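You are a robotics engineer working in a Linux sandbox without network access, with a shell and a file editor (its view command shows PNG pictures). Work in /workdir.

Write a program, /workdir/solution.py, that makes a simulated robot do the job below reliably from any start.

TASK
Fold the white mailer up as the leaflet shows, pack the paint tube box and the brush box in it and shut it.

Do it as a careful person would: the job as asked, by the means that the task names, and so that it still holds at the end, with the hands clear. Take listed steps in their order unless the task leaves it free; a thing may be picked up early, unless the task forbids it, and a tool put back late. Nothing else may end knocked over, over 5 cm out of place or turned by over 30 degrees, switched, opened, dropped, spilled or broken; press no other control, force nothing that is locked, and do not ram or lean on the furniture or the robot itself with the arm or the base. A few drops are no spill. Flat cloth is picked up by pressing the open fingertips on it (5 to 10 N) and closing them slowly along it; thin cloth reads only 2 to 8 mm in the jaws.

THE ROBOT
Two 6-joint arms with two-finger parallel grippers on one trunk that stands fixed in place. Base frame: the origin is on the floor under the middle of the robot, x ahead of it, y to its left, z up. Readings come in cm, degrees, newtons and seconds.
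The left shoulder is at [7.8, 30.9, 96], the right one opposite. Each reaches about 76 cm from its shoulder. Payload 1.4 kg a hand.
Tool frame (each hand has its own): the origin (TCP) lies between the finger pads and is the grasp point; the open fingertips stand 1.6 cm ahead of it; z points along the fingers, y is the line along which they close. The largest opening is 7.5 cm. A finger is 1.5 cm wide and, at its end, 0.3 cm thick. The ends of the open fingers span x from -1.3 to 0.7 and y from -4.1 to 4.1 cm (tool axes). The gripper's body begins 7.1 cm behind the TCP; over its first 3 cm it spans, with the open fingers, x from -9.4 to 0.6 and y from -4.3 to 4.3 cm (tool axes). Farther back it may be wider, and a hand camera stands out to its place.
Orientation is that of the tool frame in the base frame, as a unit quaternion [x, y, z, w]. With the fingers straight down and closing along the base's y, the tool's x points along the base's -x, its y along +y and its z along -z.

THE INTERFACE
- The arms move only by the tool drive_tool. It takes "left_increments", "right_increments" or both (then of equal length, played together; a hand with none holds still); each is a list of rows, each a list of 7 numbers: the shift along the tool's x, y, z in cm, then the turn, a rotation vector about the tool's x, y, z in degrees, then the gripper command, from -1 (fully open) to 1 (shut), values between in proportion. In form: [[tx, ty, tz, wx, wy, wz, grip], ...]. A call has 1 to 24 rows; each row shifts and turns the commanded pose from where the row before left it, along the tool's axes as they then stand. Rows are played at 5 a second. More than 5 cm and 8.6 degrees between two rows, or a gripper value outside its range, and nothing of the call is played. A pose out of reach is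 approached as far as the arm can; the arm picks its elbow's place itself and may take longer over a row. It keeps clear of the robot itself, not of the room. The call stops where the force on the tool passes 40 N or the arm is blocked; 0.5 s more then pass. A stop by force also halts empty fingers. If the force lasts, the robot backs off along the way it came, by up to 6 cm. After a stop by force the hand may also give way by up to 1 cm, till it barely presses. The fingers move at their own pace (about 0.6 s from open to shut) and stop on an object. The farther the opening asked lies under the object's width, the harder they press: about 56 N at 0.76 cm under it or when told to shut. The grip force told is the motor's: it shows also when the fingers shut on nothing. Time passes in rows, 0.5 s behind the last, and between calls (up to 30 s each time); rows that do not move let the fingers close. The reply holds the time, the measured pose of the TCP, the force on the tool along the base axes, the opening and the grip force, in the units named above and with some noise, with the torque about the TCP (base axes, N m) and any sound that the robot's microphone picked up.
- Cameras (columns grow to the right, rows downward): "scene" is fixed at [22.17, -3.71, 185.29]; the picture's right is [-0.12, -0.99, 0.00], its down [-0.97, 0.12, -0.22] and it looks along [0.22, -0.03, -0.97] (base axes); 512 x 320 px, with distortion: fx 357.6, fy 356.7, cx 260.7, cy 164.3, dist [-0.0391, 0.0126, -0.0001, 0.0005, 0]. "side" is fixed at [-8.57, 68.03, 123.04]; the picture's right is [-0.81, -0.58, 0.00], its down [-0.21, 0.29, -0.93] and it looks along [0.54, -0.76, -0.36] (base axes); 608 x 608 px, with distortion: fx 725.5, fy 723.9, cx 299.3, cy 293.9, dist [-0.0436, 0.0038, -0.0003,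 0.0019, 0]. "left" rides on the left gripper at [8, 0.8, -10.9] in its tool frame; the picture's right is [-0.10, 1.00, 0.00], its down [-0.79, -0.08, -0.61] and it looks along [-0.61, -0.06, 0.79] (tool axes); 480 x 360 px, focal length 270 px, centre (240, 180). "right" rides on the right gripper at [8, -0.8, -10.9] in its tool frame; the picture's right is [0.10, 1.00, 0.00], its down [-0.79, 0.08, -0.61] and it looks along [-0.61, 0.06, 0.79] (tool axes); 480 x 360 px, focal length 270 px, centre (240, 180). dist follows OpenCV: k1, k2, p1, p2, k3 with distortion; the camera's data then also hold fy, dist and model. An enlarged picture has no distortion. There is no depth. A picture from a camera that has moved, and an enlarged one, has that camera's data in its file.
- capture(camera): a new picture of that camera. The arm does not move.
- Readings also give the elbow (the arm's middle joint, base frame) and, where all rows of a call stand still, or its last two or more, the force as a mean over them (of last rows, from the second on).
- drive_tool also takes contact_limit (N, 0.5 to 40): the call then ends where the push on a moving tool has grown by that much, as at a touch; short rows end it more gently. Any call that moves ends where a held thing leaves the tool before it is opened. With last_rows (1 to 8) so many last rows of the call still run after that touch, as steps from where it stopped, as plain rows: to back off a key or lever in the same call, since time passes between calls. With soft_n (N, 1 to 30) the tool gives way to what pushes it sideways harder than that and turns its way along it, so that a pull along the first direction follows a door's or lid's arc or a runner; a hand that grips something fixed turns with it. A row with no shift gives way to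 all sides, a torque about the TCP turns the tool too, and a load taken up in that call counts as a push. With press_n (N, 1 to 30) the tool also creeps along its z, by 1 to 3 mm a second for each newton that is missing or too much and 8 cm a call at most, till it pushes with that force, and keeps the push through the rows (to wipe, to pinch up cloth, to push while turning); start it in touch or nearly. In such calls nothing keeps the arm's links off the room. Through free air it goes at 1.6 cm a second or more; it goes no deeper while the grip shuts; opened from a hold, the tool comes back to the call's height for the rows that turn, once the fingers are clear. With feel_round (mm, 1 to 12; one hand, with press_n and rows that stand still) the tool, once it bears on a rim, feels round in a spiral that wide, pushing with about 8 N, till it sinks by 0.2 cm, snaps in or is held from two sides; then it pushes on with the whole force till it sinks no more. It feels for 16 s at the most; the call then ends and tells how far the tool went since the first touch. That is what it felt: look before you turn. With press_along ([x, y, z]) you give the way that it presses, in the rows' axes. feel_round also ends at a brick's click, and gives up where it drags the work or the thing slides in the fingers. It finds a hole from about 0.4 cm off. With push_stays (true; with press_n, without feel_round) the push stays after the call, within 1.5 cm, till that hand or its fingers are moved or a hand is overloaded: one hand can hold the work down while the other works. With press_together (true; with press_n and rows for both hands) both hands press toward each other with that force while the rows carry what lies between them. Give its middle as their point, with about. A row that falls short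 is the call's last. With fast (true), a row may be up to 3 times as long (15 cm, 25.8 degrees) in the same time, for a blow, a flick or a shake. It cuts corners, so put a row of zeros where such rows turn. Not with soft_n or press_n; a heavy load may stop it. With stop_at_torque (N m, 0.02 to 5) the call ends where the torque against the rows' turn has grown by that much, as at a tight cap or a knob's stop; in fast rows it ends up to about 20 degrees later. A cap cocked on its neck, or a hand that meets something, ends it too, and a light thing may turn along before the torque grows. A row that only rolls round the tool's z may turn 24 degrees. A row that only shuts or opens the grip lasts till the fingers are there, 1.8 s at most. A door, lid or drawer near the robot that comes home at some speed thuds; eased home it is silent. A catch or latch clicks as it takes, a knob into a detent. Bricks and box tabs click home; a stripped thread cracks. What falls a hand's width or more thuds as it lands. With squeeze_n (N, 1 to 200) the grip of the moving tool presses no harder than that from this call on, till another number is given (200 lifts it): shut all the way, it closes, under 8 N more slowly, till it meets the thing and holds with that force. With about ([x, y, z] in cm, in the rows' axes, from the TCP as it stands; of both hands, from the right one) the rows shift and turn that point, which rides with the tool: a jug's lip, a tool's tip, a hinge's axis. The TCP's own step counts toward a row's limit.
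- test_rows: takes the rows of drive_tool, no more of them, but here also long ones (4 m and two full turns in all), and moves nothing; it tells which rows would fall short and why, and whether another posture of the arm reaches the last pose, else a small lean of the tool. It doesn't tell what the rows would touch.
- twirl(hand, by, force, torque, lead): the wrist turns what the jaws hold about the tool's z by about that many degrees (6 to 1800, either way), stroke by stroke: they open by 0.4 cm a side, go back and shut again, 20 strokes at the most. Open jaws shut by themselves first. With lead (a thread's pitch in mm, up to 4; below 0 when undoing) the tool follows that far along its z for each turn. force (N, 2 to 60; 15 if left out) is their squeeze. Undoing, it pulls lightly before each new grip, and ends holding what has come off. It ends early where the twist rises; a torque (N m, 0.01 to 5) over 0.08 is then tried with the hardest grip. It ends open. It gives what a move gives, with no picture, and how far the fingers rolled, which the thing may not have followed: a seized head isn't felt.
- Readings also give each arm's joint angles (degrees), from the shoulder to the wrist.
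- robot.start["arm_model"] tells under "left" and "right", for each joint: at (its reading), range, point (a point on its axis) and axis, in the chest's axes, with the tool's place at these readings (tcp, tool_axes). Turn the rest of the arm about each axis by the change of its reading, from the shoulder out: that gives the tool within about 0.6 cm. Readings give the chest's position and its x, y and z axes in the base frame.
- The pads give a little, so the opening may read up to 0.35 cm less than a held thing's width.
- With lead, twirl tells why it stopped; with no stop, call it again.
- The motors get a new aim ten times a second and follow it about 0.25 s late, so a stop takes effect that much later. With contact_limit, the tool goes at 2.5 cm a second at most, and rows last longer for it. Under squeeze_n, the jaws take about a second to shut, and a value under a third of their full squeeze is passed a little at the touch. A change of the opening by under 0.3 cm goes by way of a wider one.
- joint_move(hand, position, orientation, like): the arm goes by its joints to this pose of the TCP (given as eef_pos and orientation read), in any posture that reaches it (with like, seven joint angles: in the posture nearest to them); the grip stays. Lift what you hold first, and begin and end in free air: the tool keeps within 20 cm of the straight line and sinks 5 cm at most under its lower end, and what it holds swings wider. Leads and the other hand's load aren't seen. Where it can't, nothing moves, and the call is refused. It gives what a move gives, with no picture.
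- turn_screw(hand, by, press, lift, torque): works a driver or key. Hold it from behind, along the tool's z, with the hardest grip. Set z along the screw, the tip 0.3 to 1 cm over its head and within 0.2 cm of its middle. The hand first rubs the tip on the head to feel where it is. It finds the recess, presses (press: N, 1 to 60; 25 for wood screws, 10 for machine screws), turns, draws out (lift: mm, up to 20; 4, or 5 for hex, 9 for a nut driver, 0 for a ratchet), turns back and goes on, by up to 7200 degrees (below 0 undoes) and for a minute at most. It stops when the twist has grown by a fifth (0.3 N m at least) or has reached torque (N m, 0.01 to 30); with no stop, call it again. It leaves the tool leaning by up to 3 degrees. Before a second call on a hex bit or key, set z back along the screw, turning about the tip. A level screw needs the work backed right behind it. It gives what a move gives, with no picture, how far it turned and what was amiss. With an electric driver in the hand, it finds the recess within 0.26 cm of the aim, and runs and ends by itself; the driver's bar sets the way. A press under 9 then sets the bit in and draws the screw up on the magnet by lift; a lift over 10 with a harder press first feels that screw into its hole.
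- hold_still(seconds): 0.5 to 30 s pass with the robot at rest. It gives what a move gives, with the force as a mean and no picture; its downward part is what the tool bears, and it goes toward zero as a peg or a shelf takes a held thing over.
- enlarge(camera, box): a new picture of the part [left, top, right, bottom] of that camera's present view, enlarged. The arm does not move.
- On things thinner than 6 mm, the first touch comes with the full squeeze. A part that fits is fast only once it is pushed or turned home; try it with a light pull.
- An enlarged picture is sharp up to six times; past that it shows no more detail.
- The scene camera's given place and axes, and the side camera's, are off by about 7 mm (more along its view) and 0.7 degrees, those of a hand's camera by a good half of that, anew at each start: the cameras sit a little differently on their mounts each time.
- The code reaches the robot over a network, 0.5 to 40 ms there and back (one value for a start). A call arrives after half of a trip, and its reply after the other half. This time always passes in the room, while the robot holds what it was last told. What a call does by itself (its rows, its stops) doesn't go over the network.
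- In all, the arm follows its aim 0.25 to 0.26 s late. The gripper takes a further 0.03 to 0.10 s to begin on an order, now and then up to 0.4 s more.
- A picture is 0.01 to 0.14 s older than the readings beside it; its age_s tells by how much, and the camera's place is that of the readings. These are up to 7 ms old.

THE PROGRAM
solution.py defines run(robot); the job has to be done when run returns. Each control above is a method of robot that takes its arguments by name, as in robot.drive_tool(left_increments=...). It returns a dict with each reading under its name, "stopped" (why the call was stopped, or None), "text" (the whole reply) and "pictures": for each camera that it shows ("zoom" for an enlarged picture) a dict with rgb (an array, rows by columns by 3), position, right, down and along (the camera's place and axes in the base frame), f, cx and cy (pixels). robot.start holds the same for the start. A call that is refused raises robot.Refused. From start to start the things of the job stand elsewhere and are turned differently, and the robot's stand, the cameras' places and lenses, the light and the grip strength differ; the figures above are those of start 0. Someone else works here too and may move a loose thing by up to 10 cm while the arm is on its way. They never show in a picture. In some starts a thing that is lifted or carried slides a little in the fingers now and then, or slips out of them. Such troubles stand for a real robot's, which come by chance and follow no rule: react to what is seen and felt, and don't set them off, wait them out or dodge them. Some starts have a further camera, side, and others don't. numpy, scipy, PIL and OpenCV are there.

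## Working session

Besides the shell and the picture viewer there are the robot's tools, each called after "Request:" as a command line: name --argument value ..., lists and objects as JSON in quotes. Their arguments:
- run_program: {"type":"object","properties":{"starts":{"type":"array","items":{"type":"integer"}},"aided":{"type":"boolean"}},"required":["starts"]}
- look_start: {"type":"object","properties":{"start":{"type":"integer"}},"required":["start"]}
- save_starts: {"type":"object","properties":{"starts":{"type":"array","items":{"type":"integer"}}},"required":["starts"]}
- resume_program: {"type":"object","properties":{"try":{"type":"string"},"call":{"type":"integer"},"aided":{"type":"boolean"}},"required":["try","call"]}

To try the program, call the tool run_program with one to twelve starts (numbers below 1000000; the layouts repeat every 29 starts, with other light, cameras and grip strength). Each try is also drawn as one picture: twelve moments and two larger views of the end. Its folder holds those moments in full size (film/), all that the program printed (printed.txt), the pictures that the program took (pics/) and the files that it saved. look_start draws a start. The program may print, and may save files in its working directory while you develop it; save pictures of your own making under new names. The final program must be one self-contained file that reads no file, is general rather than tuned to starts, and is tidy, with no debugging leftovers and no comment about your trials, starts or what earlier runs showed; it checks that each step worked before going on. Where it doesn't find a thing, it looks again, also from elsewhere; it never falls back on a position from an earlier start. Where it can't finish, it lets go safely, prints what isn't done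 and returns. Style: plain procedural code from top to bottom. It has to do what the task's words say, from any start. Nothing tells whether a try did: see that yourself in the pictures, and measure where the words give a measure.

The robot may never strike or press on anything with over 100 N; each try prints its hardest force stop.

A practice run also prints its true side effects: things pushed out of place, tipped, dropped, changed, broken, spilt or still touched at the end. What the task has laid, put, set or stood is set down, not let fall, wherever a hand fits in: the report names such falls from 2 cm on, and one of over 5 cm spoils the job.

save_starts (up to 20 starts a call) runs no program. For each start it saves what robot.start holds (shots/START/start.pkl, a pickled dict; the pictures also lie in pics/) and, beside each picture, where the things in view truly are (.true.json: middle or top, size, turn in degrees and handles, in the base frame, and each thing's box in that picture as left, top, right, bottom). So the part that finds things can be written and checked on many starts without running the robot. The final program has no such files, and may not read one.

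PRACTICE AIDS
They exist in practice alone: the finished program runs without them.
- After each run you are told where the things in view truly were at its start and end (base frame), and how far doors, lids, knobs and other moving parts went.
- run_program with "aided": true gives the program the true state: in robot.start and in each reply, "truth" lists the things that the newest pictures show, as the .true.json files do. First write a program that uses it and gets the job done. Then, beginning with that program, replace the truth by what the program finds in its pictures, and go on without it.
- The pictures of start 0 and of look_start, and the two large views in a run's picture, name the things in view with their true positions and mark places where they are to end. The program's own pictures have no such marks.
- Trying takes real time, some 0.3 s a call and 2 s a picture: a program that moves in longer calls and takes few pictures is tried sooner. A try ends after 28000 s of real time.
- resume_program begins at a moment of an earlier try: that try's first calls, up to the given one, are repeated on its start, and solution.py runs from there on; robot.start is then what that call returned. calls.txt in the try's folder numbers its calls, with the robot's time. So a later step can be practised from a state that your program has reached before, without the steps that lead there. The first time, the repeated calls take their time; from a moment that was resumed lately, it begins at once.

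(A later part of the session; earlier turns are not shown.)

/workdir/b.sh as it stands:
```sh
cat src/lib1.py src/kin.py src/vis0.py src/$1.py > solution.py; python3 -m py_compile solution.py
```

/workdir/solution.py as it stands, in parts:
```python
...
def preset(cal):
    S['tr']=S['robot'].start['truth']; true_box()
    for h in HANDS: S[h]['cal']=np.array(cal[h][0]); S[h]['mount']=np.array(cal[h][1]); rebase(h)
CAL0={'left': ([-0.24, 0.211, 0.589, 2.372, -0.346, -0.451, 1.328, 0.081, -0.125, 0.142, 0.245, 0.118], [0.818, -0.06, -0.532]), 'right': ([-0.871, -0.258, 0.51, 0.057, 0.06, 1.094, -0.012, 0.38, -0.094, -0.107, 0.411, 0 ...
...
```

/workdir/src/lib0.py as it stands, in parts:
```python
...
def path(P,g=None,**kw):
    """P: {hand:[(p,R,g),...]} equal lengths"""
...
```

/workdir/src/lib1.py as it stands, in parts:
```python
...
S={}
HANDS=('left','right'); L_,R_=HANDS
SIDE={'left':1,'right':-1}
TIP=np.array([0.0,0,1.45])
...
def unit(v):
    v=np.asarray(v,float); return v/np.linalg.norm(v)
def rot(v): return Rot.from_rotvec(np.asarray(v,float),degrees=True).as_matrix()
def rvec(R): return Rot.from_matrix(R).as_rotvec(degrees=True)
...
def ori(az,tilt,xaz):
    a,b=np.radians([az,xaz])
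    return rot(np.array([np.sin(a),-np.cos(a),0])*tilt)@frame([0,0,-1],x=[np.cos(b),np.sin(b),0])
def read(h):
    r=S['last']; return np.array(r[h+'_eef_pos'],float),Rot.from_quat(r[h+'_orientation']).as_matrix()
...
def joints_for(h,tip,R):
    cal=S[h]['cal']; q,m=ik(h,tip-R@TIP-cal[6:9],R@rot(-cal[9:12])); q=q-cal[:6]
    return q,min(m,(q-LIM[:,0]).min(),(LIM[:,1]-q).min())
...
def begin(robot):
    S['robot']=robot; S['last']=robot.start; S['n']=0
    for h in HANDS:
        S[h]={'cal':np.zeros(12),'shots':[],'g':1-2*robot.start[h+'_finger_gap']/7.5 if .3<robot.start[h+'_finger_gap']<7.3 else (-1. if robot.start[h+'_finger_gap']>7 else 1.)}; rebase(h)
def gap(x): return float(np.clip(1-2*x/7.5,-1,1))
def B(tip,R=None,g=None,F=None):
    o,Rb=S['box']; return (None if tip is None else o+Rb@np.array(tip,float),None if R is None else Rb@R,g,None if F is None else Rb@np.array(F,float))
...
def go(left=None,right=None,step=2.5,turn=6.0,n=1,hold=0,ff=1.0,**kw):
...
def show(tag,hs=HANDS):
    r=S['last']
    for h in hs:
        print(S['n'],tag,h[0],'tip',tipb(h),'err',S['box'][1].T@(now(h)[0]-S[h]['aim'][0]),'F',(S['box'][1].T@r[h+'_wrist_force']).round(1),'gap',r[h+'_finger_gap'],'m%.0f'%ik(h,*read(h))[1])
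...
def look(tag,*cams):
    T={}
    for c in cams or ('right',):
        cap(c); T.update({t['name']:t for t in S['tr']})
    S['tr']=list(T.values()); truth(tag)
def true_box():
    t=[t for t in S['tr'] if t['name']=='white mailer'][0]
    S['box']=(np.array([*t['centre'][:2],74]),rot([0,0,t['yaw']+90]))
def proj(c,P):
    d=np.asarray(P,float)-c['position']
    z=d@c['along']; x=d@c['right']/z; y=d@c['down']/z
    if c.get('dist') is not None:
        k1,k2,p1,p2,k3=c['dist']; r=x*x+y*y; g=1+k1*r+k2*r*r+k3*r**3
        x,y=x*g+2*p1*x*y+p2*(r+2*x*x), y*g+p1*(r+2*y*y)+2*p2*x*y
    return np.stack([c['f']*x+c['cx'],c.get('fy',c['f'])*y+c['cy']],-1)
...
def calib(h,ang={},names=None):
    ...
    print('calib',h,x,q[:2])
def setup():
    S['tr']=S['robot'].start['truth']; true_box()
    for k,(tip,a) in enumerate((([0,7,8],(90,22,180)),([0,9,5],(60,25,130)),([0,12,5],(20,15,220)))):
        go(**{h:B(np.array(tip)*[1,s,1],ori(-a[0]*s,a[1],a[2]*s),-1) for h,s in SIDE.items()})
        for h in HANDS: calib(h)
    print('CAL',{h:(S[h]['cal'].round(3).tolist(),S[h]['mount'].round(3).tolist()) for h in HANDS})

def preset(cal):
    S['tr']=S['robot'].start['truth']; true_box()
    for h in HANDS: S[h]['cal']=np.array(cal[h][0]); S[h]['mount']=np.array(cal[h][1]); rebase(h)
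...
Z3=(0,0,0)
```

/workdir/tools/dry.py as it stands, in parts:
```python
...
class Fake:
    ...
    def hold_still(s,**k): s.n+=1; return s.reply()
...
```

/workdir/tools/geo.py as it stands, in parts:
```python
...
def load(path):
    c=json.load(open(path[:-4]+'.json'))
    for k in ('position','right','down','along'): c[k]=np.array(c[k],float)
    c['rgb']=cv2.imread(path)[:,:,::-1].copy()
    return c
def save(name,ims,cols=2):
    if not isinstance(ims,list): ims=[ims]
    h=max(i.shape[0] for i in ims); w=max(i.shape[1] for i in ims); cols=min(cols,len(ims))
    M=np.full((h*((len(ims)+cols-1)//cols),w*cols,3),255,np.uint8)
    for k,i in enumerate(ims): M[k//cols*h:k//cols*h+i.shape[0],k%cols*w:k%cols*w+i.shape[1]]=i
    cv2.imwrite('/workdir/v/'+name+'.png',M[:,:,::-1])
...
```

```bash
cd /workdir; cat src/e4.py; cat tools/geo.py; cat tools/dry.py
```

```text
def run(robot):
    begin(robot); preset(CAL0)
    G=3; U=2.6; low=.02
    def pad(s,v,w,lean=8,fwd=-3,yaw=15,F=None,g=G):
        R=rot([0,0,-s*yaw])@ori(-90*s,lean,180)@rot([0,-fwd,0]); return B(np.array([U,v*s,w])-s*R[:,1]*g/2+.6*R[:,0],R,gap(g),F)
    go(**{h:[pad(s,19.3,6),pad(s,19.2,.6)] for h,s in SIDE.items()})
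    go(**{h:[pad(s,19.1,low),pad(s,19.1,low,F=[0,0,-1])] for h,s in SIDE.items()},step=.3,n=2)
    go(**{h:pad(s,18.55,low,F=[0,-2.5*s,-.7]) for h,s in SIDE.items()},n=4); show('touch')
    go(right=[pad(-1,18.45,1.8,F=[0,2.5,0]),pad(-1,18.45,1.8,8,30,15),pad(-1,18.45,1.8,50,30,0)],step=.6,turn=8); show('rolled'); look('rolled')
    go(right=pad(-1,16,1.2,50,30,0,F=[0,1,0]),step=.6); show('under'); look('under')
    RL=ori(-90,40,180); RR=ori(90,40,180)
    go(left=[pad(1,19.3,3,F=Z3),B([0,5.5,6],RL,1),B([0,5.5,.5])]); go(left=B([0,5.5,.3],F=[0,0,-10]),n=3); look('held')
    def arc(a,T,g=G): 
        R=ori(90,50-a*.3,180)@rot([0,-15,0]); a=np.radians(a); return B(np.array([1,-8.3-4*np.cos(a)-.2*np.sin(a),.15+4*np.sin(a)-.2*np.cos(a)])+R[:,1]*g/2,R,gap(g),[0,T*np.sin(a),T*np.cos(a)])
    go(right=pad(-1,14,.8,50,20,0,g=7),step=.6); show('deep',[R_]); look('deep')
    G=7
    go(right=[arc(b,2,7) for b in np.linspace(10,90,8)]); look('arc')
    go(right=[B([0,-10,7],ori(90,20,180),-1,Z3),B([0,-17,14]),B([0,-22,12],None,1)]); look('free')
    go(right=[B([-1,-21,1.5],ori(90,55,180),1),B([0,-13,.8])])
    def arc(a,T): 
        R=ori(90,55-max(0,a-60)*.35,180); a=np.radians(a); return B([0,-8.3-4*np.cos(a)-.4*np.sin(a),.15+4*np.sin(a)-.4*np.cos(a)],R,1,[0,T*np.sin(a),T*np.cos(a)])
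    for a,t in ((60,0),(90,0),(90,0),(90,20),(120,0),(120,20),(145,0),(165,0),(178,0),(178,20)):
        go(right=[arc(b,1.5 if a<170 else 5) for b in np.linspace(20,a,8)]); show('arc',[R_])
        if t: robot.hold_still(seconds=t)
        look('arc %d %d'%(a,t))
        go(right=[arc(b,0) for b in np.linspace(a,12,8)]); look('free')
    for i in range(2):
        robot.hold_still(seconds=20); look('later')
import json,glob,sys,os
for f in ('lib1','kin','vis0'): exec(open(f'/workdir/src/{f}.py').read())
from scipy.spatial import ConvexHull
def load(path):
    c=json.load(open(path[:-4]+'.json'))
    for k in ('position','right','down','along'): c[k]=np.array(c[k],float)
    c['rgb']=cv2.imread(path)[:,:,::-1].copy()
    return c
def save(name,ims,cols=2):
    if not isinstance(ims,list): ims=[ims]
    h=max(i.shape[0] for i in ims); w=max(i.shape[1] for i in ims); cols=min(cols,len(ims))
    M=np.full((h*((len(ims)+cols-1)//cols),w*cols,3),255,np.uint8)
    for k,i in enumerate(ims): M[k//cols*h:k//cols*h+i.shape[0],k%cols*w:k%cols*w+i.shape[1]]=i
    cv2.imwrite('/workdir/v/'+name+'.png',M[:,:,::-1])
def boxv(x,y,z): return np.array([[a,b,c] for a in x for b in y for c in z],float)
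def cyl(a,b,r,n=10):
    a,b=np.array(a,float),np.array(b,float); F=frame(b-a,x=[.3,.5,.8]); t=np.arange(n)*2*np.pi/n
    ring=r*(np.cos(t)[:,None]*F[:,0]+np.sin(t)[:,None]*F[:,1]); return np.vstack([a+ring,b+ring])
def hand_parts(h,g):
    P={}
    lev=[(1.45,-.6,.25),(-.85,-2.6,.5),(-4,-5.5,1.5),(-6,-9.4,2.),(-7.1,-9.4,2.)]
    for s in (1,-1):
        for i,(a,b) in enumerate(zip(lev,lev[1:])):
            P['f%+d_%d'%(s,i)]=np.array([[x,s*(g/2+y),z] for z,x0,t in (a,b) for x in (x0,.6) for y in (0,t)])
    P['body']=boxv((-9.4,.6),(-4.3,4.3),(-10.1,-7.1))
    P['motor']=cyl((-4.45,0,-10.1),(-4.45,0,-19),3.2)
    s=SIDE[h]; ax=frame([-.61,-.06*s,.79],y=[-.1*s,1,0]); cam=np.array([8,.8*s,-10.9])
    P['cam']=boxv((-1.4,1.4),(-1.4,1.4),(-2.8,0))@ax.T+cam
    P['boom']=cyl((-2,0,-13),cam-1.4*ax[:,2],.6,6)
    return P
def arm_parts(h,p,R):
    q,m=ik(h,p,R); s=SIDE[h]; yaw=np.radians(-s*q[0]); e=np.array([np.cos(yaw),np.sin(yaw),0])
    way=lambda a:np.sin(np.radians(a))*e+[0,0,np.cos(np.radians(a))]
    A=np.array([6,30*s,96])+2*e; E=A+26.4*way(q[1]); V=E+25.22*way(q[1]+q[2]-13.77); W=V+7.4*way(q[1]+q[2]+q[3])
    return {'upper':cyl(A,E,3.2),'fore':cyl(E,V,3.2),'wrist':cyl(V,W,3.5)}
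def parts(h,p,R,g,arm=True):
    P={k:p+v@R.T for k,v in hand_parts(h,g).items()}
    if arm: P.update(arm_parts(h,p,R))
    return P
def wire(im,c,P,col,up=1):
    for v in P.values():
        if ((v-c['position'])@c['along']).min()<1: continue
        q=proj(c,v)*up; cv2.polylines(im,[cv2.convexHull(q.astype(np.float32)).astype(np.int32)],True,col,1,cv2.LINE_AA)
    return im
from functools import lru_cache
def surf(v,step=.6):
    H=ConvexHull(v); out=[v]
    for t in H.simplices:
        a,b,c=v[t]; n=int(max(np.linalg.norm(b-a),np.linalg.norm(c-a),np.linalg.norm(c-b))/step)+1
        i,j=np.mgrid[:n+1,:n+1]; k=i+j<=n; out.append(a+i[k,None]/n*(b-a)+j[k,None]/n*(c-a))
    p=np.vstack(out); return p[np.unique(np.round(p/(step*.7)),axis=0,return_index=True)[1]]
@lru_cache(None)
def hand_geo(h,g):
    P=hand_parts(h,g); pts=[np.vstack([v,surf(v,.25 if k.endswith('_0') else .45 if k[0]=='f' else .8)]) for k,v in P.items()]
    return np.vstack(pts),np.concatenate([[k]*len(p) for k,p in zip(P,pts)]),{k:np.unique(ConvexHull(v).equations.round(5),axis=0) for k,v in P.items()}
def seg_of(h,p,R):
    q,m=ik(h,p,R); s=SIDE[h]; yaw=np.radians(-s*q[0]); e=np.array([np.cos(yaw),np.sin(yaw),0])
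    way=lambda a:np.sin(np.radians(a))*e+[0,0,np.cos(np.radians(a))]
    A=np.array([6,30*s,96])+2*e; E=A+26.4*way(q[1]); V=E+25.22*way(q[1]+q[2]-13.77); d=way(q[1]+q[2]+q[3]); W=V+7.4*d
    out=way(q[1]+q[2]+q[3]-90)
    return np.array([V,(V+W)/2,W,W+4*out,V+(E-V)*.25,V+(E-V)*.5])
def hand_hand(A,Bb):
    (pa,Ra,ga),(pb,Rb,gb)=A,Bb
    Pa,Na,_=hand_geo('left',round(ga,1)); Pb,Nb,Eb=hand_geo('right',round(gb,1))
    X=(pa+Pa@Ra.T-pb)@Rb; best=(99,'')
    for k,E in Eb.items():
        d=(X@E[:,:3].T+E[:,3]).max(1); i=d.argmin()
        if d[i]<best[0]: best=(d[i],Na[i]+'/'+k)
    wa,wb=seg_of('left',pa,Ra),seg_of('right',pb,Rb)
    for w,P,nm in ((wa,pb+Pb[::3]@Rb.T,'wristL'),(wb,pa+Pa[::3]@Ra.T,'wristR')):
        d=np.linalg.norm(w[:,None]-P,axis=2).min()-3.6
        if d<best[0]: best=(d,nm)
    d=np.linalg.norm(wa[:,None]-wb,axis=2).min()-7.2
    return (d,'wrists') if d<best[0] else best
def hand_body(h,p,R,g):
    P=np.vstack([p+hand_geo(h,round(g,1))[0][::2]@R.T]); d=np.maximum(P[:,0]-13,np.abs(P[:,2]-90.5)-1.5).min()
    w=seg_of(h,p,R); return min(d,(np.hypot(np.maximum(w[:,0]-13,0),np.maximum(np.abs(w[:,2]-90.5)-1.5,0))-3.6).min())
def hand_table(h,p,R,g):
    P,N,_=hand_geo(h,round(g,1)); z=(p+P@R.T)[:,2]-74; k=np.array([not n.endswith('_0') for n in N]); return z[k].min()
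def hand_card(h,p,R,g,ang,o,Rb,skip=()):
    P,N,_=hand_geo(h,round(g,1)); X=(p+P@R.T-o)@Rb; out={}
    for k,(Rk,t) in place(ang).items():
        if k in skip: continue
        Y=(X-t)@Rk; Q=np.array(PANELS[k][3]); near=(np.abs(Y[:,2])<2)&(Y[:,:2]>Q.min(0)-2).all(1)&(Y[:,:2]<Q.max(0)+2).all(1)
        if not near.any(): continue
        Y=Y[near]; a=Q[:,None]; e=np.roll(Q,-1,0)[:,None]-a
        s=(((Y[:,:2]-a)*e).sum(2)/(e*e).sum(2)).clip(0,1); d2=np.linalg.norm(Y[:,:2]-a-s[...,None]*e,axis=2).min(0)
        d2=np.where(inside(Q,Y[:,:2]),-d2,d2); dz=np.abs(Y[:,2])-.15
        d=np.where((d2>0)&(dz>0),np.hypot(d2,dz),np.maximum(d2,dz)); i=d.argmin(); out[k]=(round(float(d[i]),2),N[near][i])
    return out
def render(hands,ang,o,Rb,eye,at=(0,0,4),f=1100,size=(480,400),extra=()):
    eye=o+Rb@np.array(eye,float); F=frame(o+Rb@np.array(at,float)-eye,y=[0.001,0,-1]); W,H=size
    c=dict(position=eye,right=F[:,0],down=F[:,1],along=F[:,2],f=f,cx=W/2,cy=H/2)
    im=np.full((H,W,3),(150,190,150),np.float32); zb=np.full((H,W),1e9); yy,xx=np.mgrid[:H,:W]
    ray=np.stack([(xx-W/2)/f,(yy-H/2)/f,np.ones((H,W))],-1)@F.T
    def poly(V,col,edge=False):
        if ((V-eye)@F[:,2]).min()<3: return
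        n=np.cross(V-V.mean(0),np.roll(V,-1,0)-V.mean(0)).sum(0)
        if np.linalg.norm(n)<1e-9: return
        n=unit(n); q=np.round(proj(c,V)*16).astype(np.int32); x0,y0=np.clip(q.min(0)//16-1,0,[W,H]); x1,y1=np.clip(q.max(0)//16+2,0,[W,H])
        if x1<=x0 or y1<=y0: return
        m=np.zeros((y1-y0,x1-x0),np.uint8); qq=[q-[x0*16,y0*16]]; cv2.fillPoly(m,qq,1,shift=4)
        if edge: cv2.polylines(m,qq,True,2,1,shift=4)
        z=((V[0]-eye)@n)/(ray[y0:y1,x0:x1]@n+1e-9); k=(m>0)&(z<zb[y0:y1,x0:x1])&(z>0)
        zb[y0:y1,x0:x1][k]=z[k]; sh=.55+.45*abs(n@unit([-.4,.3,.85])); im[y0:y1,x0:x1][k]=np.array(col)*sh; im[y0:y1,x0:x1][k&(m==2)]=60
    for k,(R,t) in place(ang).items():
        for w in (-.15,.15): poly(o+(np.c_[np.array(PANELS[k][3]),np.full(len(PANELS[k][3]),w)]@R.T+t)@Rb.T,(255,250,235) if w>0 else (235,215,170),True)
    todo=[(v,(90,120,255) if h=='left' else (255,110,90)) for h,(p,R,g) in hands.items() for v in parts(h,p,R,g).values()]+list(extra)
    for v,col in todo:
        Hh=ConvexHull(v)
        for t,e in zip(Hh.simplices,Hh.equations):
            if e[:3]@eye+e[3]>0: poly(v[t],col)
    return im.clip(0,255).astype(np.uint8)
# dry run of solution.py against a kinematic stand-in: reach, hand-hand, trunk and table clearances per call
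import sys
exec(open('/workdir/tools/geo.py').read())
class Fake:
    class Refused(Exception): pass
    def __init__(s,n):
        s.start=pickle.load(open(f'/workdir/shots/{n}/start.pkl','rb')); s.start['truth']=json.load(open(f'/workdir/shots/{n}/pics/000_scene.true.json'))['things']
        s.P={h:[np.array(s.start[h+'_eef_pos']),Rot.from_quat(s.start[h+'_orientation']).as_matrix(),7.5] for h in HANDS}; s.n=0; s.log=[]
    def reply(s):
        r={'stopped':None,'text':'','truth':s.start['truth'],'clock':0}
        for h,(p,R,g) in s.P.items(): r.update({h+'_eef_pos':p,h+'_orientation':Rot.from_matrix(R).as_quat(),h+'_finger_gap':g,h+'_wrist_force':np.zeros(3),h+'_grip_force':0})
        return r
    def drive_tool(s,**kw):
        s.n+=1; w={'hh':(99,''),'body':99,'table':99,'reach':99}
        for i in range(max(len(kw.get(h+'_increments',[])) for h in HANDS)):
            for h in HANDS:
                if h+'_increments' in kw:
                    r=np.array(kw[h+'_increments'][i]); p,R,g=s.P[h]; assert np.linalg.norm(r[:3])<=5 and np.linalg.norm(r[3:6])<=8.6,r
                    s.P[h]=[p+R@r[:3],R@rot(r[3:6]),(1-r[6])*3.75]
                    w['body']=min(w['body'],hand_body(h,*s.P[h])); w['table']=min(w['table'],hand_table(h,*s.P[h])); w['reach']=min(w['reach'],ik(h,*s.P[h][:2])[1])
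            w['hh']=min(w['hh'],hand_hand(s.P['left'],s.P['right']))
        if w['hh'][0]<2 or w['body']<2 or w['table']<.5 or w['reach']<4: print('  !! call',s.n,'hh %.1f %s'%w['hh'],'body %.1f table %.1f reach %.0f'%(w['body'],w['table'],w['reach']),file=sys.stderr)
        s.log.append({h:tuple(v) for h,v in s.P.items()})
        return s.reply()
    def hold_still(s,**k): s.n+=1; return s.reply()
    def capture(s,camera): s.n+=1; return dict(s.reply(),pictures={camera:s.start['pictures'][camera]})
if __name__=='__main__':
    G={}; exec(open('/workdir/solution.py').read(),G); G['print']=lambda *a,**k:None; G['KP']=1e9
    G['run'](Fake(int(sys.argv[1]) if sys.argv[1:] else 0))
```

```bash
cd /workdir; ls v runs runs/026* start0/pics; cat start0/pics/000_scene.json | head -50; python3 -c "
import json
t=json.load(open('shots/0/pics/000_scene.true.json'))
for x in t['things']: print(x)
"
```

```text
runs:
001_start0
003_start0
004_start0
005_start0
006_start0
007_start0
008_start0
009_start0
010_start0
010_start5
011_start0
012_start0
013_start0
014_start0
015_start0
016_start0
017_start0
018_start0
019_start0
020_start0
021_start0
022_start0
023_start0
024_start0
025_start0
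026_start0

runs/026_start0:
calls.txt
film
film.png
pics
printed.txt
solution.py

start0/pics:
000_left.json
000_left.png
000_right.json
000_right.png
000_scene.json
000_scene.png
000_side.json
000_side.png

v:
a.png
an1.pkl
b.png
c.png
{"position": [22.17, -3.71, 185.29], "right": [-0.1237, -0.9923, 0.0], "down": [-0.9672, 0.1206, -0.2238], "along": [0.2221, -0.0277, -0.9746], "f": 357.6, "cx": 260.7, "cy": 164.3, "fy": 356.7, "dist": [-0.0391, 0.0126, -0.0001, 0.0005, 0], "model": "radial", "age_s": 0.089}{'name': 'white mailer', 'centre': [41.1, -4.9, 74.1], 'size': [16.6, 8.8, 0.3], 'yaw': -91.0, 'tilt': 0, 'foot_top_z': [74.0, 74.3], 'box': [225, 165, 281, 200]}
{'name': 'paint tube box', 'centre': [55.9, -25.3, 76.0], 'size': [8.5, 4.0, 1.2], 'yaw': -133.0, 'tilt': 90, 'foot_top_z': [74.0, 78.0], 'box': [298, 117, 324, 138]}
{'name': 'white mailer inside', 'top': [41.5, -4.9, 74.3], 'size': [12.2, 6.1], 'yaw': -91.0}
{'name': 'brush box', 'centre': [56.6, 11.4, 75.5], 'size': [12.0, 3.0, 1.2], 'yaw': -61.0, 'tilt': 90, 'foot_top_z': [74.0, 77.0], 'box': [178, 127, 213, 153]}
{'name': 'white mailer right inner wall', 'centre': [40.9, -21.2, 74.1], 'handles': [[40.9, -22.8, 74.1]], 'moves': 'turns', 'axis': [-1.0, 0.01, 0.0], 'pivot': [40.9, -18.8, 74.1], 'now': 0.0, 'shut_open': [90.0, 0.0], 'box': [295, 163, 314, 189]}
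{'name': 'white mailer left inner wall', 'centre': [41.3, 11.4, 74.1], 'handles': [[41.3, 13.0, 74.1]], 'moves': 'turns', 'axis': [1.0, -0.01, 0.0], 'pivot': [41.2, 9.0, 74.1], 'now': -0.0, 'shut_open': [90.0, 0.0], 'box': [193, 174, 210, 201]}
{'name': 'white mailer left wall top', 'centre': [41.2, 8.7, 74.1], 'moves': 'turns', 'axis': [1.0, -0.01, 0.0], 'pivot': [41.2, 8.4, 74.1], 'now': -0.0, 'shut_open': [90.0, 0.0], 'box': [208, 174, 212, 200]}
{'name': 'white mailer right wall top', 'centre': [40.9, -18.5, 74.1], 'moves': 'turns', 'axis': [-1.0, 0.01, 0.0], 'pivot': [40.9, -18.1, 74.1], 'now': -0.0, 'shut_open': [90.0, 0.0], 'box': [294, 164, 299, 190]}
```

View /workdir/start0/pics/000_side.png

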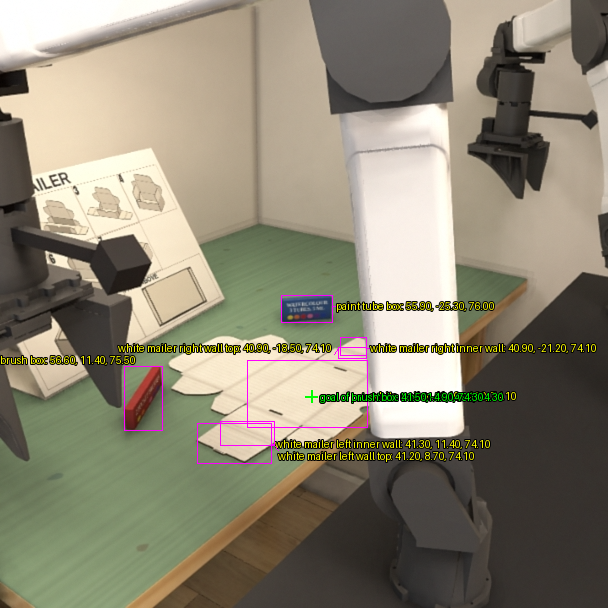

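```bash
cd /workdir; cat tools/ortho.py; python3 -c "
import json
for n in range(20):
    t={x['name']:x for x in json.load(open(f'shots/{n}/pics/000_scene.true.json'))['things']}
    import os
    print(n,[ (k[:5],t[k]['centre'][:2],t[k]['yaw']) for k in ('white mailer','paint tube box','brush box') if k in t], os.path.exists(f'shots/{n}/pics/000_side.png'))
"
```

```text
import numpy as np, json, cv2
def load(path):
    c=json.load(open(path[:-4]+'.json'))
    for k in ('position','right','down','along'): c[k]=np.array(c[k],float)
    c['rgb']=cv2.imread(path)[:,:,::-1].copy()
    return c
def proj(c,P):
    d=np.asarray(P,float)-c['position']
    z=d@c['along']; x=d@c['right']/z; y=d@c['down']/z
    if c.get('dist') is not None:
        k1,k2,p1,p2,k3=c['dist']; r=x*x+y*y; g=1+k1*r+k2*r*r+k3*r**3
        x,y=x*g+2*p1*x*y+p2*(r+2*x*x), y*g+p1*(r+2*y*y)+2*p2*x*y
    return np.stack([c['f']*x+c['cx'],c.get('fy',c['f'])*y+c['cy']],-1)
def ortho(c,o,yaw,z,ur,vr,s):
    u=np.arange(ur[1],ur[0],-1/s); v=np.arange(vr[1],vr[0],-1/s)
    V,U=np.meshgrid(v,u); a=np.radians(yaw)
    P=np.stack([o[0]+U*np.cos(a)-V*np.sin(a),o[1]+U*np.sin(a)+V*np.cos(a),np.full_like(U,z)],-1)
    q=proj(c,P).astype(np.float32)
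    return cv2.remap(c['rgb'],q[...,0]-.5,q[...,1]-.5,cv2.INTER_CUBIC)
0 [('white', [41.1, -4.9], -91.0), ('paint', [55.9, -25.3], -133.0), ('brush', [56.6, 11.4], -61.0)] True
1 [('white', [46.3, 4.8], -89.0), ('paint', [60.0, -15.5], -118.0), ('brush', [59.7, 21.8], -52.0)] True
2 [('white', [48.6, 7.9], -111.0), ('paint', [59.6, -8.8], -159.0), ('brush', [48.8, 35.7], -42.0)] True
3 [('white', [46.5, 9.5], -102.0), ('paint', [61.1, -14.5], -175.0), ('brush', [62.3, 25.2], -14.0)] True
4 [('white', [32.0, 8.4], -80.0), ('paint', [50.8, -8.7], -134.0), ('brush', [40.5, 28.4], -17.0)] True
5 [('white', [37.4, 7.3], -88.0), ('paint', [51.8, -10.6], -152.0), ('brush', [51.3, 28.3], -32.0)] True
6 [('white', [45.8, -4.6], -67.0), ('paint', [63.4, -13.4], -169.0), ('brush', [42.8, 20.2], -27.0)] True
7 [('white', [28.4, 5.0], -108.0), ('paint', [43.0, -14.7], -134.0), ('brush', [42.1, 26.5], -48.0)] True
8 [('white', [31.9, -2.1], -110.0), ('paint', [48.9, -19.6], -148.0), ('brush', [49.1, 18.2], -14.0)] True
9 [('white', [42.7, 1.8], -82.0), ('paint', [52.6, -16.9], -124.0), ('brush', [59.4, 22.3], -30.0)] True
10 [('white', [37.7, -2.8], -89.0), ('paint', [50.1, -22.7], -153.0), ('brush', [56.2, 17.6], -46.0)] True
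11 [('white', [40.1, 12.0], -112.0), ('paint', [55.3, -7.1], -143.0), ('brush', [61.0, 30.0], -63.0)] True
12 [('white', [36.7, 13.3], -117.0), ('paint', [50.5, -6.3], -148.0), ('brush', [52.7, 33.7], -52.0)] True
13 [('white', [43.4, -4.2], -83.0), ('paint', [49.8, -25.2], -166.0), ('brush', [56.5, 20.3], -8.0)] True
14 [('white', [29.6, 8.1], -100.0), ('paint', [43.0, -16.4], 178.0), ('brush', [43.7, 27.4], -17.0)] True
15 [('white', [49.0, 3.8], -89.0), ('paint', [65.3, -13.3], -121.0), ('brush', [56.9, 25.9], -45.0)] True
16 [('white', [46.7, 13.9], -108.0), ('paint', [63.0, -9.7], -144.0), ('brush', [63.8, 34.2], 6.0)] True
17 [('white', [38.4, 11.6], -89.0), ('paint', [47.6, -16.1], -150.0), ('brush', [54.3, 28.0], -45.0)] True
18 [('white', [33.4, 14.0], -117.0), ('paint', [56.4, -4.9], -140.0), ('brush', [54.0, 27.9], -34.0)] True
19 [('white', [42.1, -0.9], -69.0), ('paint', [58.7, -20.3], -126.0), ('brush', [64.0, 23.7], -65.0)] True
```

```bash
cd /workdir; cat > /tmp/a.py <<'E'
exec(open('tools/geo.py').read())
ims=[]
for n in (7,14,4,8,18,12,2,16):
    c=load(f'shots/{n}/pics/000_scene.png')
    s=3.2
    u=np.arange(100,10,-1/s); v=np.arange(55,-45,-1/s); V,U=np.meshgrid(v,u)
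    q=proj(c,np.stack([U,V,np.full_like(U,74)],-1)).astype(np.float32)
    im=cv2.remap(c['rgb'],q[...,0]-.5,q[...,1]-.5,cv2.INTER_CUBIC)
    for x in range(20,100,10):
        y=int((100-x)*s); cv2.line(im,(0,y),(12,y),(255,0,0)); cv2.putText(im,str(x),(13,y+4),0,.35,(255,0,0))
    cv2.line(im,(int(55*s),0),(int(55*s),10),(255,0,0))
    cv2.putText(im,str(n),(280,20),0,.6,(255,255,0),2)
    ims.append(im)
save('a',ims,4)
E
python3 /tmp/a.py
```

```text
(no output)
```

View /workdir/v/a.png

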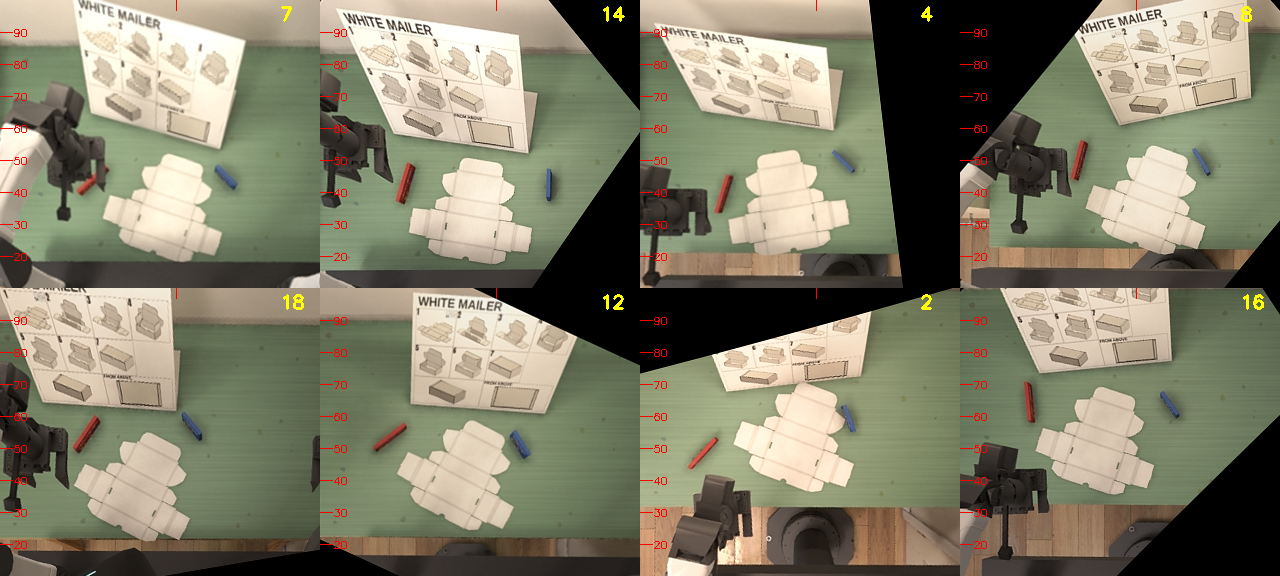

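```bash
cd /workdir; cat > src/e5.py <<'E'
def run(robot):
    begin(robot); setup()
    s0=1 if rvec(S['box'][1])[2]>0 else -1; A,Bk=HANDS[::s0]
    G=3; low=.02
    def pad(s,v,w,lean=8,fwd=-3,yaw=15,F=None,g=G,U=2.6,grip=None):
        R=rot([0,0,-s*yaw])@ori(-90*s,lean,180)@rot([0,-fwd,0]); return B(np.array([U,v*s,w])-s*R[:,1]*g/2+.6*R[:,0],R,gap(g) if grip is None else grip,F)
    go(**{h:[pad(s,19.3,6),pad(s,19.2,.6)] for h,s in SIDE.items()})
    go(**{h:[pad(s,19.1,low),pad(s,19.1,low,F=[0,0,-1])] for h,s in SIDE.items()},step=.3,n=2)
    go(**{h:pad(s,18.55,low,F=[0,-2.5*s,-.7]) for h,s in SIDE.items()},n=4); show('touch')
    s=s0
    go(**{A:[pad(s,18.45,1.8,F=[0,-2.5*s,0]),pad(s,18.45,1.8,8,30,15),pad(s,18.45,1.8,50,30,0)]},step=.6,turn=8); show('rolled'); look('rolled',A)
    go(**{A:[pad(s,16,1.5,50,30,0,F=[0,-s,0]),pad(s,15,4.5,78,30,0,F=Z3,U=2),pad(s,11.3,4.7,79,25,0,U=1)]},step=.6); show('deep'); look('deep',A)
    go(**{A:[pad(s,11.3,5,80,25,0,U=1,g=1.5),pad(s,11.3,5.1,80,25,0,U=1,g=.3,grip=1)]},n=3,hold=2); show('shut'); look('shut',A,'scene')
    go(**{Bk:[pad(-s,19.5,2,F=Z3),pad(-s,22,14)]})
    go(**{A:pad(s,11.3,12,92,25,0,U=1,g=.3,grip=1)}); show('up',[A]); look('up',A,'scene')
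    for k in range(4):
        go(**{A:[pad(s,15,16,92,30,0,U=-2,g=.3,grip=1),pad(s,9,12,92,30,0,U=-2,g=.3,grip=1),pad(s,11.3,12,92,25,0,U=1,g=.3,grip=1)]},step=1.5); robot.hold_still(seconds=8); look('up',A,'scene')
    go(**{A:pad(s,11.3,5.1,80,25,0,U=1,g=.3,grip=1)}); show('down',[A])
E
sh b.sh e5; python3 - <<'E'
import re
s=open('/workdir/tools/dry.py').read()
s=s.replace("G['KP']=1e9","G['KP']=1e9; G['calib']=lambda *a,**k:None")
open('/workdir/tools/dry.py','w').write(s)
E
for n in 0 2 6 7 16; do echo $n; python3 tools/dry.py $n; done
```

```text
0
2
6
7
16Traceback (most recent call last):
  File "/workdir/tools/dry.py", line 29, in <module>
    G['run'](Fake(int(sys.argv[1]) if sys.argv[1:] else 0))
    ~~~~~~~~^^^^^^^^^^^^^^^^^^^^^^^^^^^^^^^^^^^^^^^^^^^^^^^
  File "<string>", line 290, in run
  File "<string>", line 135, in setup
KeyError: 'mount'
  !! call 1 hh 5.8 f-1_0/f+1_0 body 11.2 table 8.2 reach -3
  !! call 2 hh 2.2 f-1_2/f+1_3 body 18.7 table 7.1 reach -0
Traceback (most recent call last):
  File "/workdir/tools/dry.py", line 29, in <module>
    G['run'](Fake(int(sys.argv[1]) if sys.argv[1:] else 0))
    ~~~~~~~~^^^^^^^^^^^^^^^^^^^^^^^^^^^^^^^^^^^^^^^^^^^^^^^
  File "<string>", line 290, in run
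  File "<string>", line 135, in setup
KeyError: 'mount'
Traceback (most recent call last):
  File "/workdir/tools/dry.py", line 29, in <module>
    G['run'](Fake(int(sys.argv[1]) if sys.argv[1:] else 0))
    ~~~~~~~~^^^^^^^^^^^^^^^^^^^^^^^^^^^^^^^^^^^^^^^^^^^^^^^
  File "<string>", line 290, in run
  File "<string>", line 135, in setup
KeyError: 'mount'
  !! call 1 hh 5.7 f-1_0/f+1_0 body 1.3 table 8.1 reach 8
  !! call 2 hh 2.1 f-1_2/f+1_3 body -0.8 table 6.8 reach 40
  !! call 3 hh 3.3 f-1_2/f+1_3 body -1.4 table 6.0 reach 10
Traceback (most recent call last):
  File "/workdir/tools/dry.py", line 29, in <module>
    G['run'](Fake(int(sys.argv[1]) if sys.argv[1:] else 0))
    ~~~~~~~~^^^^^^^^^^^^^^^^^^^^^^^^^^^^^^^^^^^^^^^^^^^^^^^
  File "<string>", line 290, in run
  File "<string>", line 135, in setup
KeyError: 'mount'
Traceback (most recent call last):
  File "/workdir/tools/dry.py", line 29, in <module>
    G['run'](Fake(int(sys.argv[1]) if sys.argv[1:] else 0))
    ~~~~~~~~^^^^^^^^^^^^^^^^^^^^^^^^^^^^^^^^^^^^^^^^^^^^^^^
  File "<string>", line 290, in run
  File "<string>", line 135, in setup
KeyError: 'mount'
```

```bash
cd /workdir; python3 - <<'E'
s=open('src/lib1.py').read()
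a=s.index('def setup():'); b=s.index('def preset')
s=s[:a]+'''BULK=np.array([[9,0,-12],[.6,4.3,-8],[.6,-4.3,-8],[-9.4,4.3,-8],[-9.4,-4.3,-8],[-4.45,0,-13],[-4.45,0,-17]])
def room(h,tip,R):
    q,m=joints_for(h,tip,R); P=tip+(BULK-TIP)@R.T
    return min(m/3,(np.hypot(np.maximum(P[:,0]-13,0),np.maximum(np.abs(P[:,2]-90.5)-1.5,0))-[2,0,0,0,0,3.5,3.5]).min())
def easy(h,t):
    tip,R=t[:2]; e=unit([*(tip[:2]-[6,30*SIDE[h]]),0]); best=None
    for a in sorted(range(-30,46,3),key=abs):
        Q=rot(np.cross(e,[0,0,1])*a)@R; m=room(h,tip,Q)
        if best is None or m>best[0]: best=(m,Q)
        if m>2.5: break
    return (tip,best[1],*t[2:])
def setup():
    S['tr']=S['robot'].start['truth']; true_box(); o,Rb=S['box']
    for k,(tip,a) in enumerate((([0,10,9],(90,15,130)),([0,11,5],(70,28,80)),([0,14,6],(90,40,150)))):
        go(**{h:easy(h,(B(np.array(tip)*[1,s,1])[0],ori(-a[0]*s,a[1],a[2]*s),-1)) for h,s in SIDE.items()})
        for h in HANDS: calib(h)
    print('CAL',{h:(S[h]['cal'].round(3).tolist(),S[h]['mount'].round(3).tolist()) for h in HANDS})

'''+s[b:]
open('src/lib1.py','w').write(s)
s=open('tools/dry.py').read()
s=s.replace("G['calib']=lambda *a,**k:None","G['calib']=lambda h,*a,**k:G['S'][h].update(mount=np.zeros(3))").replace(",file=sys.stderr","")
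open('tools/dry.py','w').write(s)
E
sh b.sh e5; for n in 0 2 4 6 7 14 16 18; do echo $n; python3 tools/dry.py $n; done
```

```text
0
  !! call 1 hh 1.4 body/f+1_2 body 10.6 table 10.2 reach 14
  !! call 2 hh 1.3 body/f+1_2 body 19.0 table 6.1 reach 39
  !! call 15 hh 25.1 body/f+1_0 body 12.1 table 3.8 reach -22
  !! call 18 hh 25.0 body/f+1_0 body 8.7 table 7.3 reach -31
  !! call 22 hh 25.0 body/f+1_0 body 8.7 table 7.3 reach -31
  !! call 26 hh 25.0 body/f+1_0 body 8.7 table 7.3 reach -31
  !! call 30 hh 25.0 body/f+1_0 body 8.7 table 7.3 reach -31
  !! call 34 hh 23.2 body/f-1_0 body 12.4 table 2.7 reach -9
2
  !! call 4 hh 14.6 f-1_2/f+1_3 body 19.5 table 2.1 reach -4
  !! call 5 hh 23.1 body/f+1_1 body 20.2 table 1.6 reach 0
  !! call 6 hh 22.0 body/f+1_1 body 20.4 table 1.6 reach 0
  !! call 9 hh 17.5 body/f+1_0 body 10.8 table 1.7 reach -10
  !! call 11 hh 19.4 body/f+1_0 body 12.2 table 2.2 reach -8
  !! call 14 hh 19.2 body/f-1_0 body 30.2 table 4.7 reach -12
  !! call 15 hh 20.7 body/f+1_0 body 11.7 table 4.6 reach -18
  !! call 18 hh 19.7 body/f+1_0 body 6.2 table 7.0 reach -24
  !! call 22 hh 19.7 body/f+1_0 body 6.2 table 7.0 reach -24
  !! call 26 hh 19.7 body/f+1_0 body 6.2 table 7.0 reach -24
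  !! call 30 hh 19.7 body/f+1_0 body 6.2 table 7.0 reach -24
  !! call 34 hh 19.6 f-1_2/f-1_0 body 11.9 table 1.9 reach -14
4
  !! call 9 hh 23.2 f-1_0/body body 1.1 table 1.8 reach -13
  !! call 11 hh 23.4 f-1_0/body body 1.8 table 2.1 reach -17
  !! call 15 hh 25.7 f+1_0/body body 1.4 table 4.1 reach -61
  !! call 18 hh 24.6 f+1_0/body body -2.0 table 7.2 reach -84
  !! call 22 hh 24.6 f+1_0/body body -2.0 table 7.2 reach -84
  !! call 26 hh 24.6 f+1_0/body body -2.0 table 7.2 reach -84
  !! call 30 hh 24.6 f+1_0/body body -2.0 table 7.2 reach -84
  !! call 34 hh 25.2 f-1_0/body body 1.5 table 2.3 reach -44
6
  !! call 4 hh 20.2 f-1_0/body body 16.1 table 2.1 reach -4
  !! call 5 hh 22.1 body/f+1_1 body 16.6 table 1.6 reach 0
  !! call 6 hh 20.9 body/f+1_1 body 17.0 table 1.7 reach 0
  !! call 9 hh 22.0 f-1_0/body body 6.9 table 1.7 reach -22
  !! call 11 hh 22.3 f-1_0/body body 9.2 table 2.2 reach -19
  !! call 14 hh 22.9 f-1_0/body body 30.0 table 4.9 reach -12
  !! call 15 hh 23.4 f+1_0/body body 8.3 table 4.6 reach -29
  !! call 18 hh 22.1 f+1_0/body body 2.3 table 7.0 reach -37
  !! call 22 hh 22.1 f+1_0/body body 2.3 table 7.0 reach -37
  !! call 26 hh 22.1 f+1_0/body body 2.3 table 7.0 reach -37
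  !! call 30 hh 22.1 f+1_0/body body 2.3 table 7.0 reach -37
  !! call 34 hh 22.8 f-1_0/body body 8.9 table 1.9 reach -25
7
  !! call 1 hh 1.9 body/f+1_2 body 4.6 table 9.9 reach 9
  !! call 2 hh 2.0 body/f+1_2 body 2.8 table 6.0 reach 29
  !! call 4 hh 15.4 body/body body -0.3 table 2.2 reach 24
  !! call 5 hh 23.3 body/f+1_1 body 0.8 table 1.6 reach 41
  !! call 6 hh 22.0 body/f+1_1 body 1.3 table 1.7 reach 42
  !! call 7 hh 21.4 f-1_0/f+1_0 body -3.4 table 2.3 reach -34
  !! call 9 hh 19.0 body/f+1_0 body -3.6 table 2.3 reach -82
  !! call 11 hh 21.7 body/f+1_0 body -0.9 table 2.1 reach -69
  !! call 15 hh 25.0 body/f+1_0 body -1.4 table 4.6 reach -82
  !! call 18 hh 25.1 body/f+1_0 body -3.6 table 7.3 reach -165
  !! call 22 hh 25.1 body/f+1_0 body -3.6 table 7.3 reach -165
  !! call 26 hh 25.1 body/f+1_0 body -3.6 table 7.3 reach -165
  !! call 30 hh 25.1 body/f+1_0 body -3.6 table 7.3 reach -165
  !! call 34 hh 23.7 f-1_3/f-1_0 body -0.9 table 1.9 reach -77
14
  !! call 1 hh 1.3 f-1_3/f+1_2 body 6.3 table 10.3 reach 13
  !! call 2 hh 1.7 body/f+1_2 body 5.5 table 6.0 reach 26
  !! call 7 hh 21.4 body/body body -0.9 table 2.2 reach 1
  !! call 9 hh 19.0 f-1_1/f+1_0 body -1.4 table 2.2 reach -53
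  !! call 11 hh 21.7 body/f+1_0 body 1.6 table 2.1 reach -47
  !! call 15 hh 25.1 body/f+1_0 body 0.5 table 4.6 reach -58
  !! call 18 hh 25.0 body/f+1_0 body -3.6 table 7.6 reach -82
  !! call 22 hh 25.0 body/f+1_0 body -3.6 table 7.6 reach -82
  !! call 26 hh 25.0 body/f+1_0 body -3.6 table 7.6 reach -82
  !! call 30 hh 25.0 body/f+1_0 body -3.6 table 7.6 reach -82
  !! call 34 hh 23.6 f-1_3/f-1_0 body 1.4 table 1.9 reach -54
16
  !! call 4 hh 14.7 body/f+1_3 body 18.5 table 2.0 reach -5
  !! call 5 hh 22.8 body/f+1_1 body 19.3 table 1.8 reach 0
  !! call 6 hh 21.8 body/f+1_1 body 19.4 table 1.8 reach 0
  !! call 9 hh 19.1 f-1_0/f+1_0 body 10.4 table 1.7 reach -7
  !! call 11 hh 21.2 body/f+1_0 body 11.7 table 2.2 reach -4
  !! call 14 hh 20.7 body/f-1_0 body 29.5 table 5.0 reach -13
  !! call 15 hh 22.1 body/f+1_0 body 11.3 table 4.7 reach -14
  !! call 18 hh 21.4 body/f+1_0 body 6.4 table 7.0 reach -19
  !! call 22 hh 21.4 body/f+1_0 body 6.4 table 7.0 reach -19
  !! call 26 hh 21.4 body/f+1_0 body 6.4 table 7.0 reach -19
  !! call 30 hh 21.4 body/f+1_0 body 6.4 table 7.0 reach -19
  !! call 34 hh 20.9 f-1_2/f-1_0 body 11.5 table 1.9 reach -10
18
  !! call 7 hh 21.3 body/body body -2.7 table 2.0 reach 11
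  !! call 9 hh 19.6 body/f+1_0 body -3.6 table 1.8 reach -38
  !! call 11 hh 21.6 body/f+1_0 body -1.3 table 2.1 reach -32
  !! call 15 hh 25.0 body/f+1_0 body -1.7 table 4.6 reach -42
  !! call 18 hh 24.9 body/f+1_0 body -3.6 table 7.0 reach -45
  !! call 22 hh 24.9 body/f+1_0 body -3.6 table 7.0 reach -45
  !! call 26 hh 24.9 body/f+1_0 body -3.6 table 7.0 reach -45
  !! call 30 hh 24.9 body/f+1_0 body -3.6 table 7.0 reach -45
  !! call 34 hh 23.5 f-1_2/f-1_0 body -1.5 table 1.9 reach -39
```

```bash
cd /workdir; cat > /tmp/a.py <<'E'
exec(open('tools/geo.py').read())
S['right']={'cal':np.zeros(12)}
# chars: B below, F camera to front, K camera to back
for x,y,z in ((28,-14,75),(36,-12,75),(44,-8,76),(49,-18,75),(58,-8,76)):
    print('tip',x,y,z,'  az:',list(range(-30,211,30)))
    for lean in (10,25,40,55,70):
        row=[]
        for az in range(-30,211,30):
            c=''
            for nm,d in (('B',180),('F',90),('K',-90),('A',0)):
                c+=nm if room('right',np.array([x,y,z+(3 if lean>60 else 0)],float),ori(az,lean,az+d))>1.3 else '.'
            row.append(c)
        print(lean,' '.join(row))
E
python3 /tmp/a.py
```

```text
tip 28 -14 75   az: [-30, 0, 30, 60, 90, 120, 150, 180, 210]
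10 B.KA B.K. BFK. BFK. BF.A BF.A BF.A .F.A .FKA
25 B.K. B.K. BFK. BFK. BF.A BF.A .F.A .FKA .FKA
40 B.K. B... B... BF.. BF.A BF.A .F.A .FKA .FKA
55 ..KA .... .... .F.. BF.A .F.A .F.A .... ....
70 ..KA .... .... .... BF.A .F.A .... .... ....
tip 36 -12 75   az: [-30, 0, 30, 60, 90, 120, 150, 180, 210]
10 B.KA B.K. BFK. BF.. BF.A BF.A .F.A .FKA .FKA
25 B.KA B.K. BFK. BF.. BF.A BF.A .F.A .FKA .FKA
40 B.KA B.K. BFK. BF.. BF.A BF.A .F.A .... ....
55 B.KA B.K. BFK. BF.. BF.A .F.A .... .... ....
70 B.KA B.K. .... BF.. BF.A ...A .... .... ....
tip 44 -8 76   az: [-30, 0, 30, 60, 90, 120, 150, 180, 210]
10 B.KA B.K. BFK. BF.. BF.A BF.A .F.A .FKA .FKA
25 B.KA B.K. BFK. BF.. BF.A BF.A .... .... ....
40 B.KA B.K. BFK. BF.. BF.A BF.A .... .... ....
55 B.KA BFK. BFK. BFK. BF.A ...A .... .... ....
70 B.KA BFK. B... BFK. BF.A .... .... .... ....
tip 49 -18 75   az: [-30, 0, 30, 60, 90, 120, 150, 180, 210]
10 B.K. BFK. BFK. BF.. BF.A BF.A .F.A .FK. .FK.
25 B.K. BFK. BFK. BF.. BF.A BF.A .... .... ....
40 B.K. BFK. BFK. BF.. BF.A .... .... .... ....
55 B.K. BFK. BFK. BF.. BF.A .... .... .... ....
70 B.K. B.K. BF.. BF.. BF.A .... .... .... ....
tip 58 -8 76   az: [-30, 0, 30, 60, 90, 120, 150, 180, 210]
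10 .... .F.. .FK. .... .... .... .... .... ....
25 B... BFK. BFK. BF.. ...A .... .... .... ....
40 B.K. BFK. BFK. BF.. B..A .... .... .... ....
55 B.K. BFK. BFK. BF.. B..A .... .... .... ....
70 B.K. BFK. BFK. BFK. B..A .... .... .... ....
```

```bash
cd /workdir; cat runs/026_start0/calls.txt | head -8; cat > src/dev.py <<'E'
def checkpoint(name):
    keep={k:v for k,v in S.items() if k not in ('robot','last','tr') and not k.startswith('cam_')}
    pickle.dump(keep,open('ck_%s.pkl'%name,'wb')); print('== %s at call %d, t=%.0f'%(name,S['n'],S['last']['clock']))
def run(robot):
    begin(robot); todo=STAGES
    if RESUME:
        import base64
        S.update(pickle.loads(base64.b64decode(RESUME[1]))); S['tr']=robot.start.get('truth',[])
        todo=STAGES[[f.__name__ for f in STAGES].index(RESUME[0])+1:]
    for f in todo:
        f(); checkpoint(f.__name__)
        if f.__name__==UNTIL: break
E
cat > mk.py <<'E'
# usage: mk.py STAGEFILE [from=RUN:stage] [until=stage]
import sys,glob,base64,pickle,py_compile
a=dict(x.split('=') for x in sys.argv[2:]); src=''.join(open(f'/workdir/src/{n}.py').read()+'\n' for n in ('lib1','kin','vis0',*sys.argv[1].split(','),'dev'))
res=None
if 'from' in a:
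    run,st=a['from'].split(':'); d=sorted(glob.glob(f'/workdir/runs/{run}*'))[0]; raw=open(f'{d}/ck_{st}.pkl','rb').read()
    res=(st,base64.b64encode(raw).decode()); print('resume',d.split('/')[-1],'call',pickle.loads(raw)['n'])
open('/workdir/solution.py','w').write(src+f'RESUME={res!r}\nUNTIL={a.get("until")!r}\n'); py_compile.compile('/workdir/solution.py')
E
cat > src/s1.py <<'E'
def pad(s,v,w,lean=8,fwd=-3,yaw=15,F=None,g=3,U=2.6,grip=None):
    R=rot([0,0,-s*yaw])@ori(-90*s,lean,180)@rot([0,-fwd,0]); return B(np.array([U,v*s,w])-s*R[:,1]*g/2+.6*R[:,0],R,gap(g) if grip is None else grip,F)
def about(t,point,turn):
    o,Rb=S['box']; c=o+Rb@np.array(point,float); Q=rot(Rb@np.array(turn,float)); return (c+Q@(t[0]-c),Q@t[1],*t[2:])
def start(): preset(CAL0)
def scoop():
    low=.02; s=-1; A,Bk=R_,L_
    go(**{h:[pad(s,19.3,6),pad(s,19.2,.6)] for h,s in SIDE.items()})
    go(**{h:[pad(s,19.1,low),pad(s,19.1,low,F=[0,0,-1])] for h,s in SIDE.items()},step=.3,n=2)
    go(**{h:pad(s,18.55,low,F=[0,-2.5*s,-.7]) for h,s in SIDE.items()},n=4); show('touch')
    go(**{A:[pad(s,18.45,1.8,F=[0,-2.5*s,0]),pad(s,18.45,1.8,8,30,15),pad(s,18.45,1.8,50,30,0)]},step=.6,turn=8)
    go(**{A:[pad(s,16,1.2,50,30,0,F=[0,-s,0]),pad(s,14.8,.6,50,30,0,F=[0,-s,0])]},step=.6); show('under'); look('under',A)
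    go(**{A:[pad(s,14.8,.6,50,30,0,g=g,F=Z3) for g in (2.4,1.8,1.2,.6)]+[pad(s,14.8,.6,50,30,0,g=.3,grip=1)]},n=2,hold=2); show('shut'); look('shut',A)
    go(**{Bk:[pad(-s,19.5,2,F=Z3),pad(-s,16,12)]}); look('held',A,Bk)
def crease():
    t=S[R_]['aim']
    for a in (20,35,45):
        go(right=[about(t,[4.4,0,0],[0,b,0]) for b in np.linspace(0,a,4)]); show('up',[R_]); look('up',L_,R_)
        go(right=[about(t,[4.4,0,0],[0,b,0]) for b in np.linspace(a,0,4)]); look('down',L_,R_)
    go(right=[pad(-1,14.8,.6,50,30,0,g=g) for g in (1,2,3,4)],n=2); go(right=pad(-1,20,.6,50,30,0,g=4)); look('free',L_,R_,'side')
STAGES=[start,scoop,crease]
E
python3 mk.py s1; python3 tools/dry.py 0 2>&1 | tail; rm -f ck_*.pkl
```

```text
1 4.2 s drive_tool
2 5.6 s drive_tool
3 6.9 s drive_tool
4 10.3 s drive_tool
5 10.3 s capture
6 11.9 s drive_tool
7 11.9 s capture
8 14.7 s drive_tool
```

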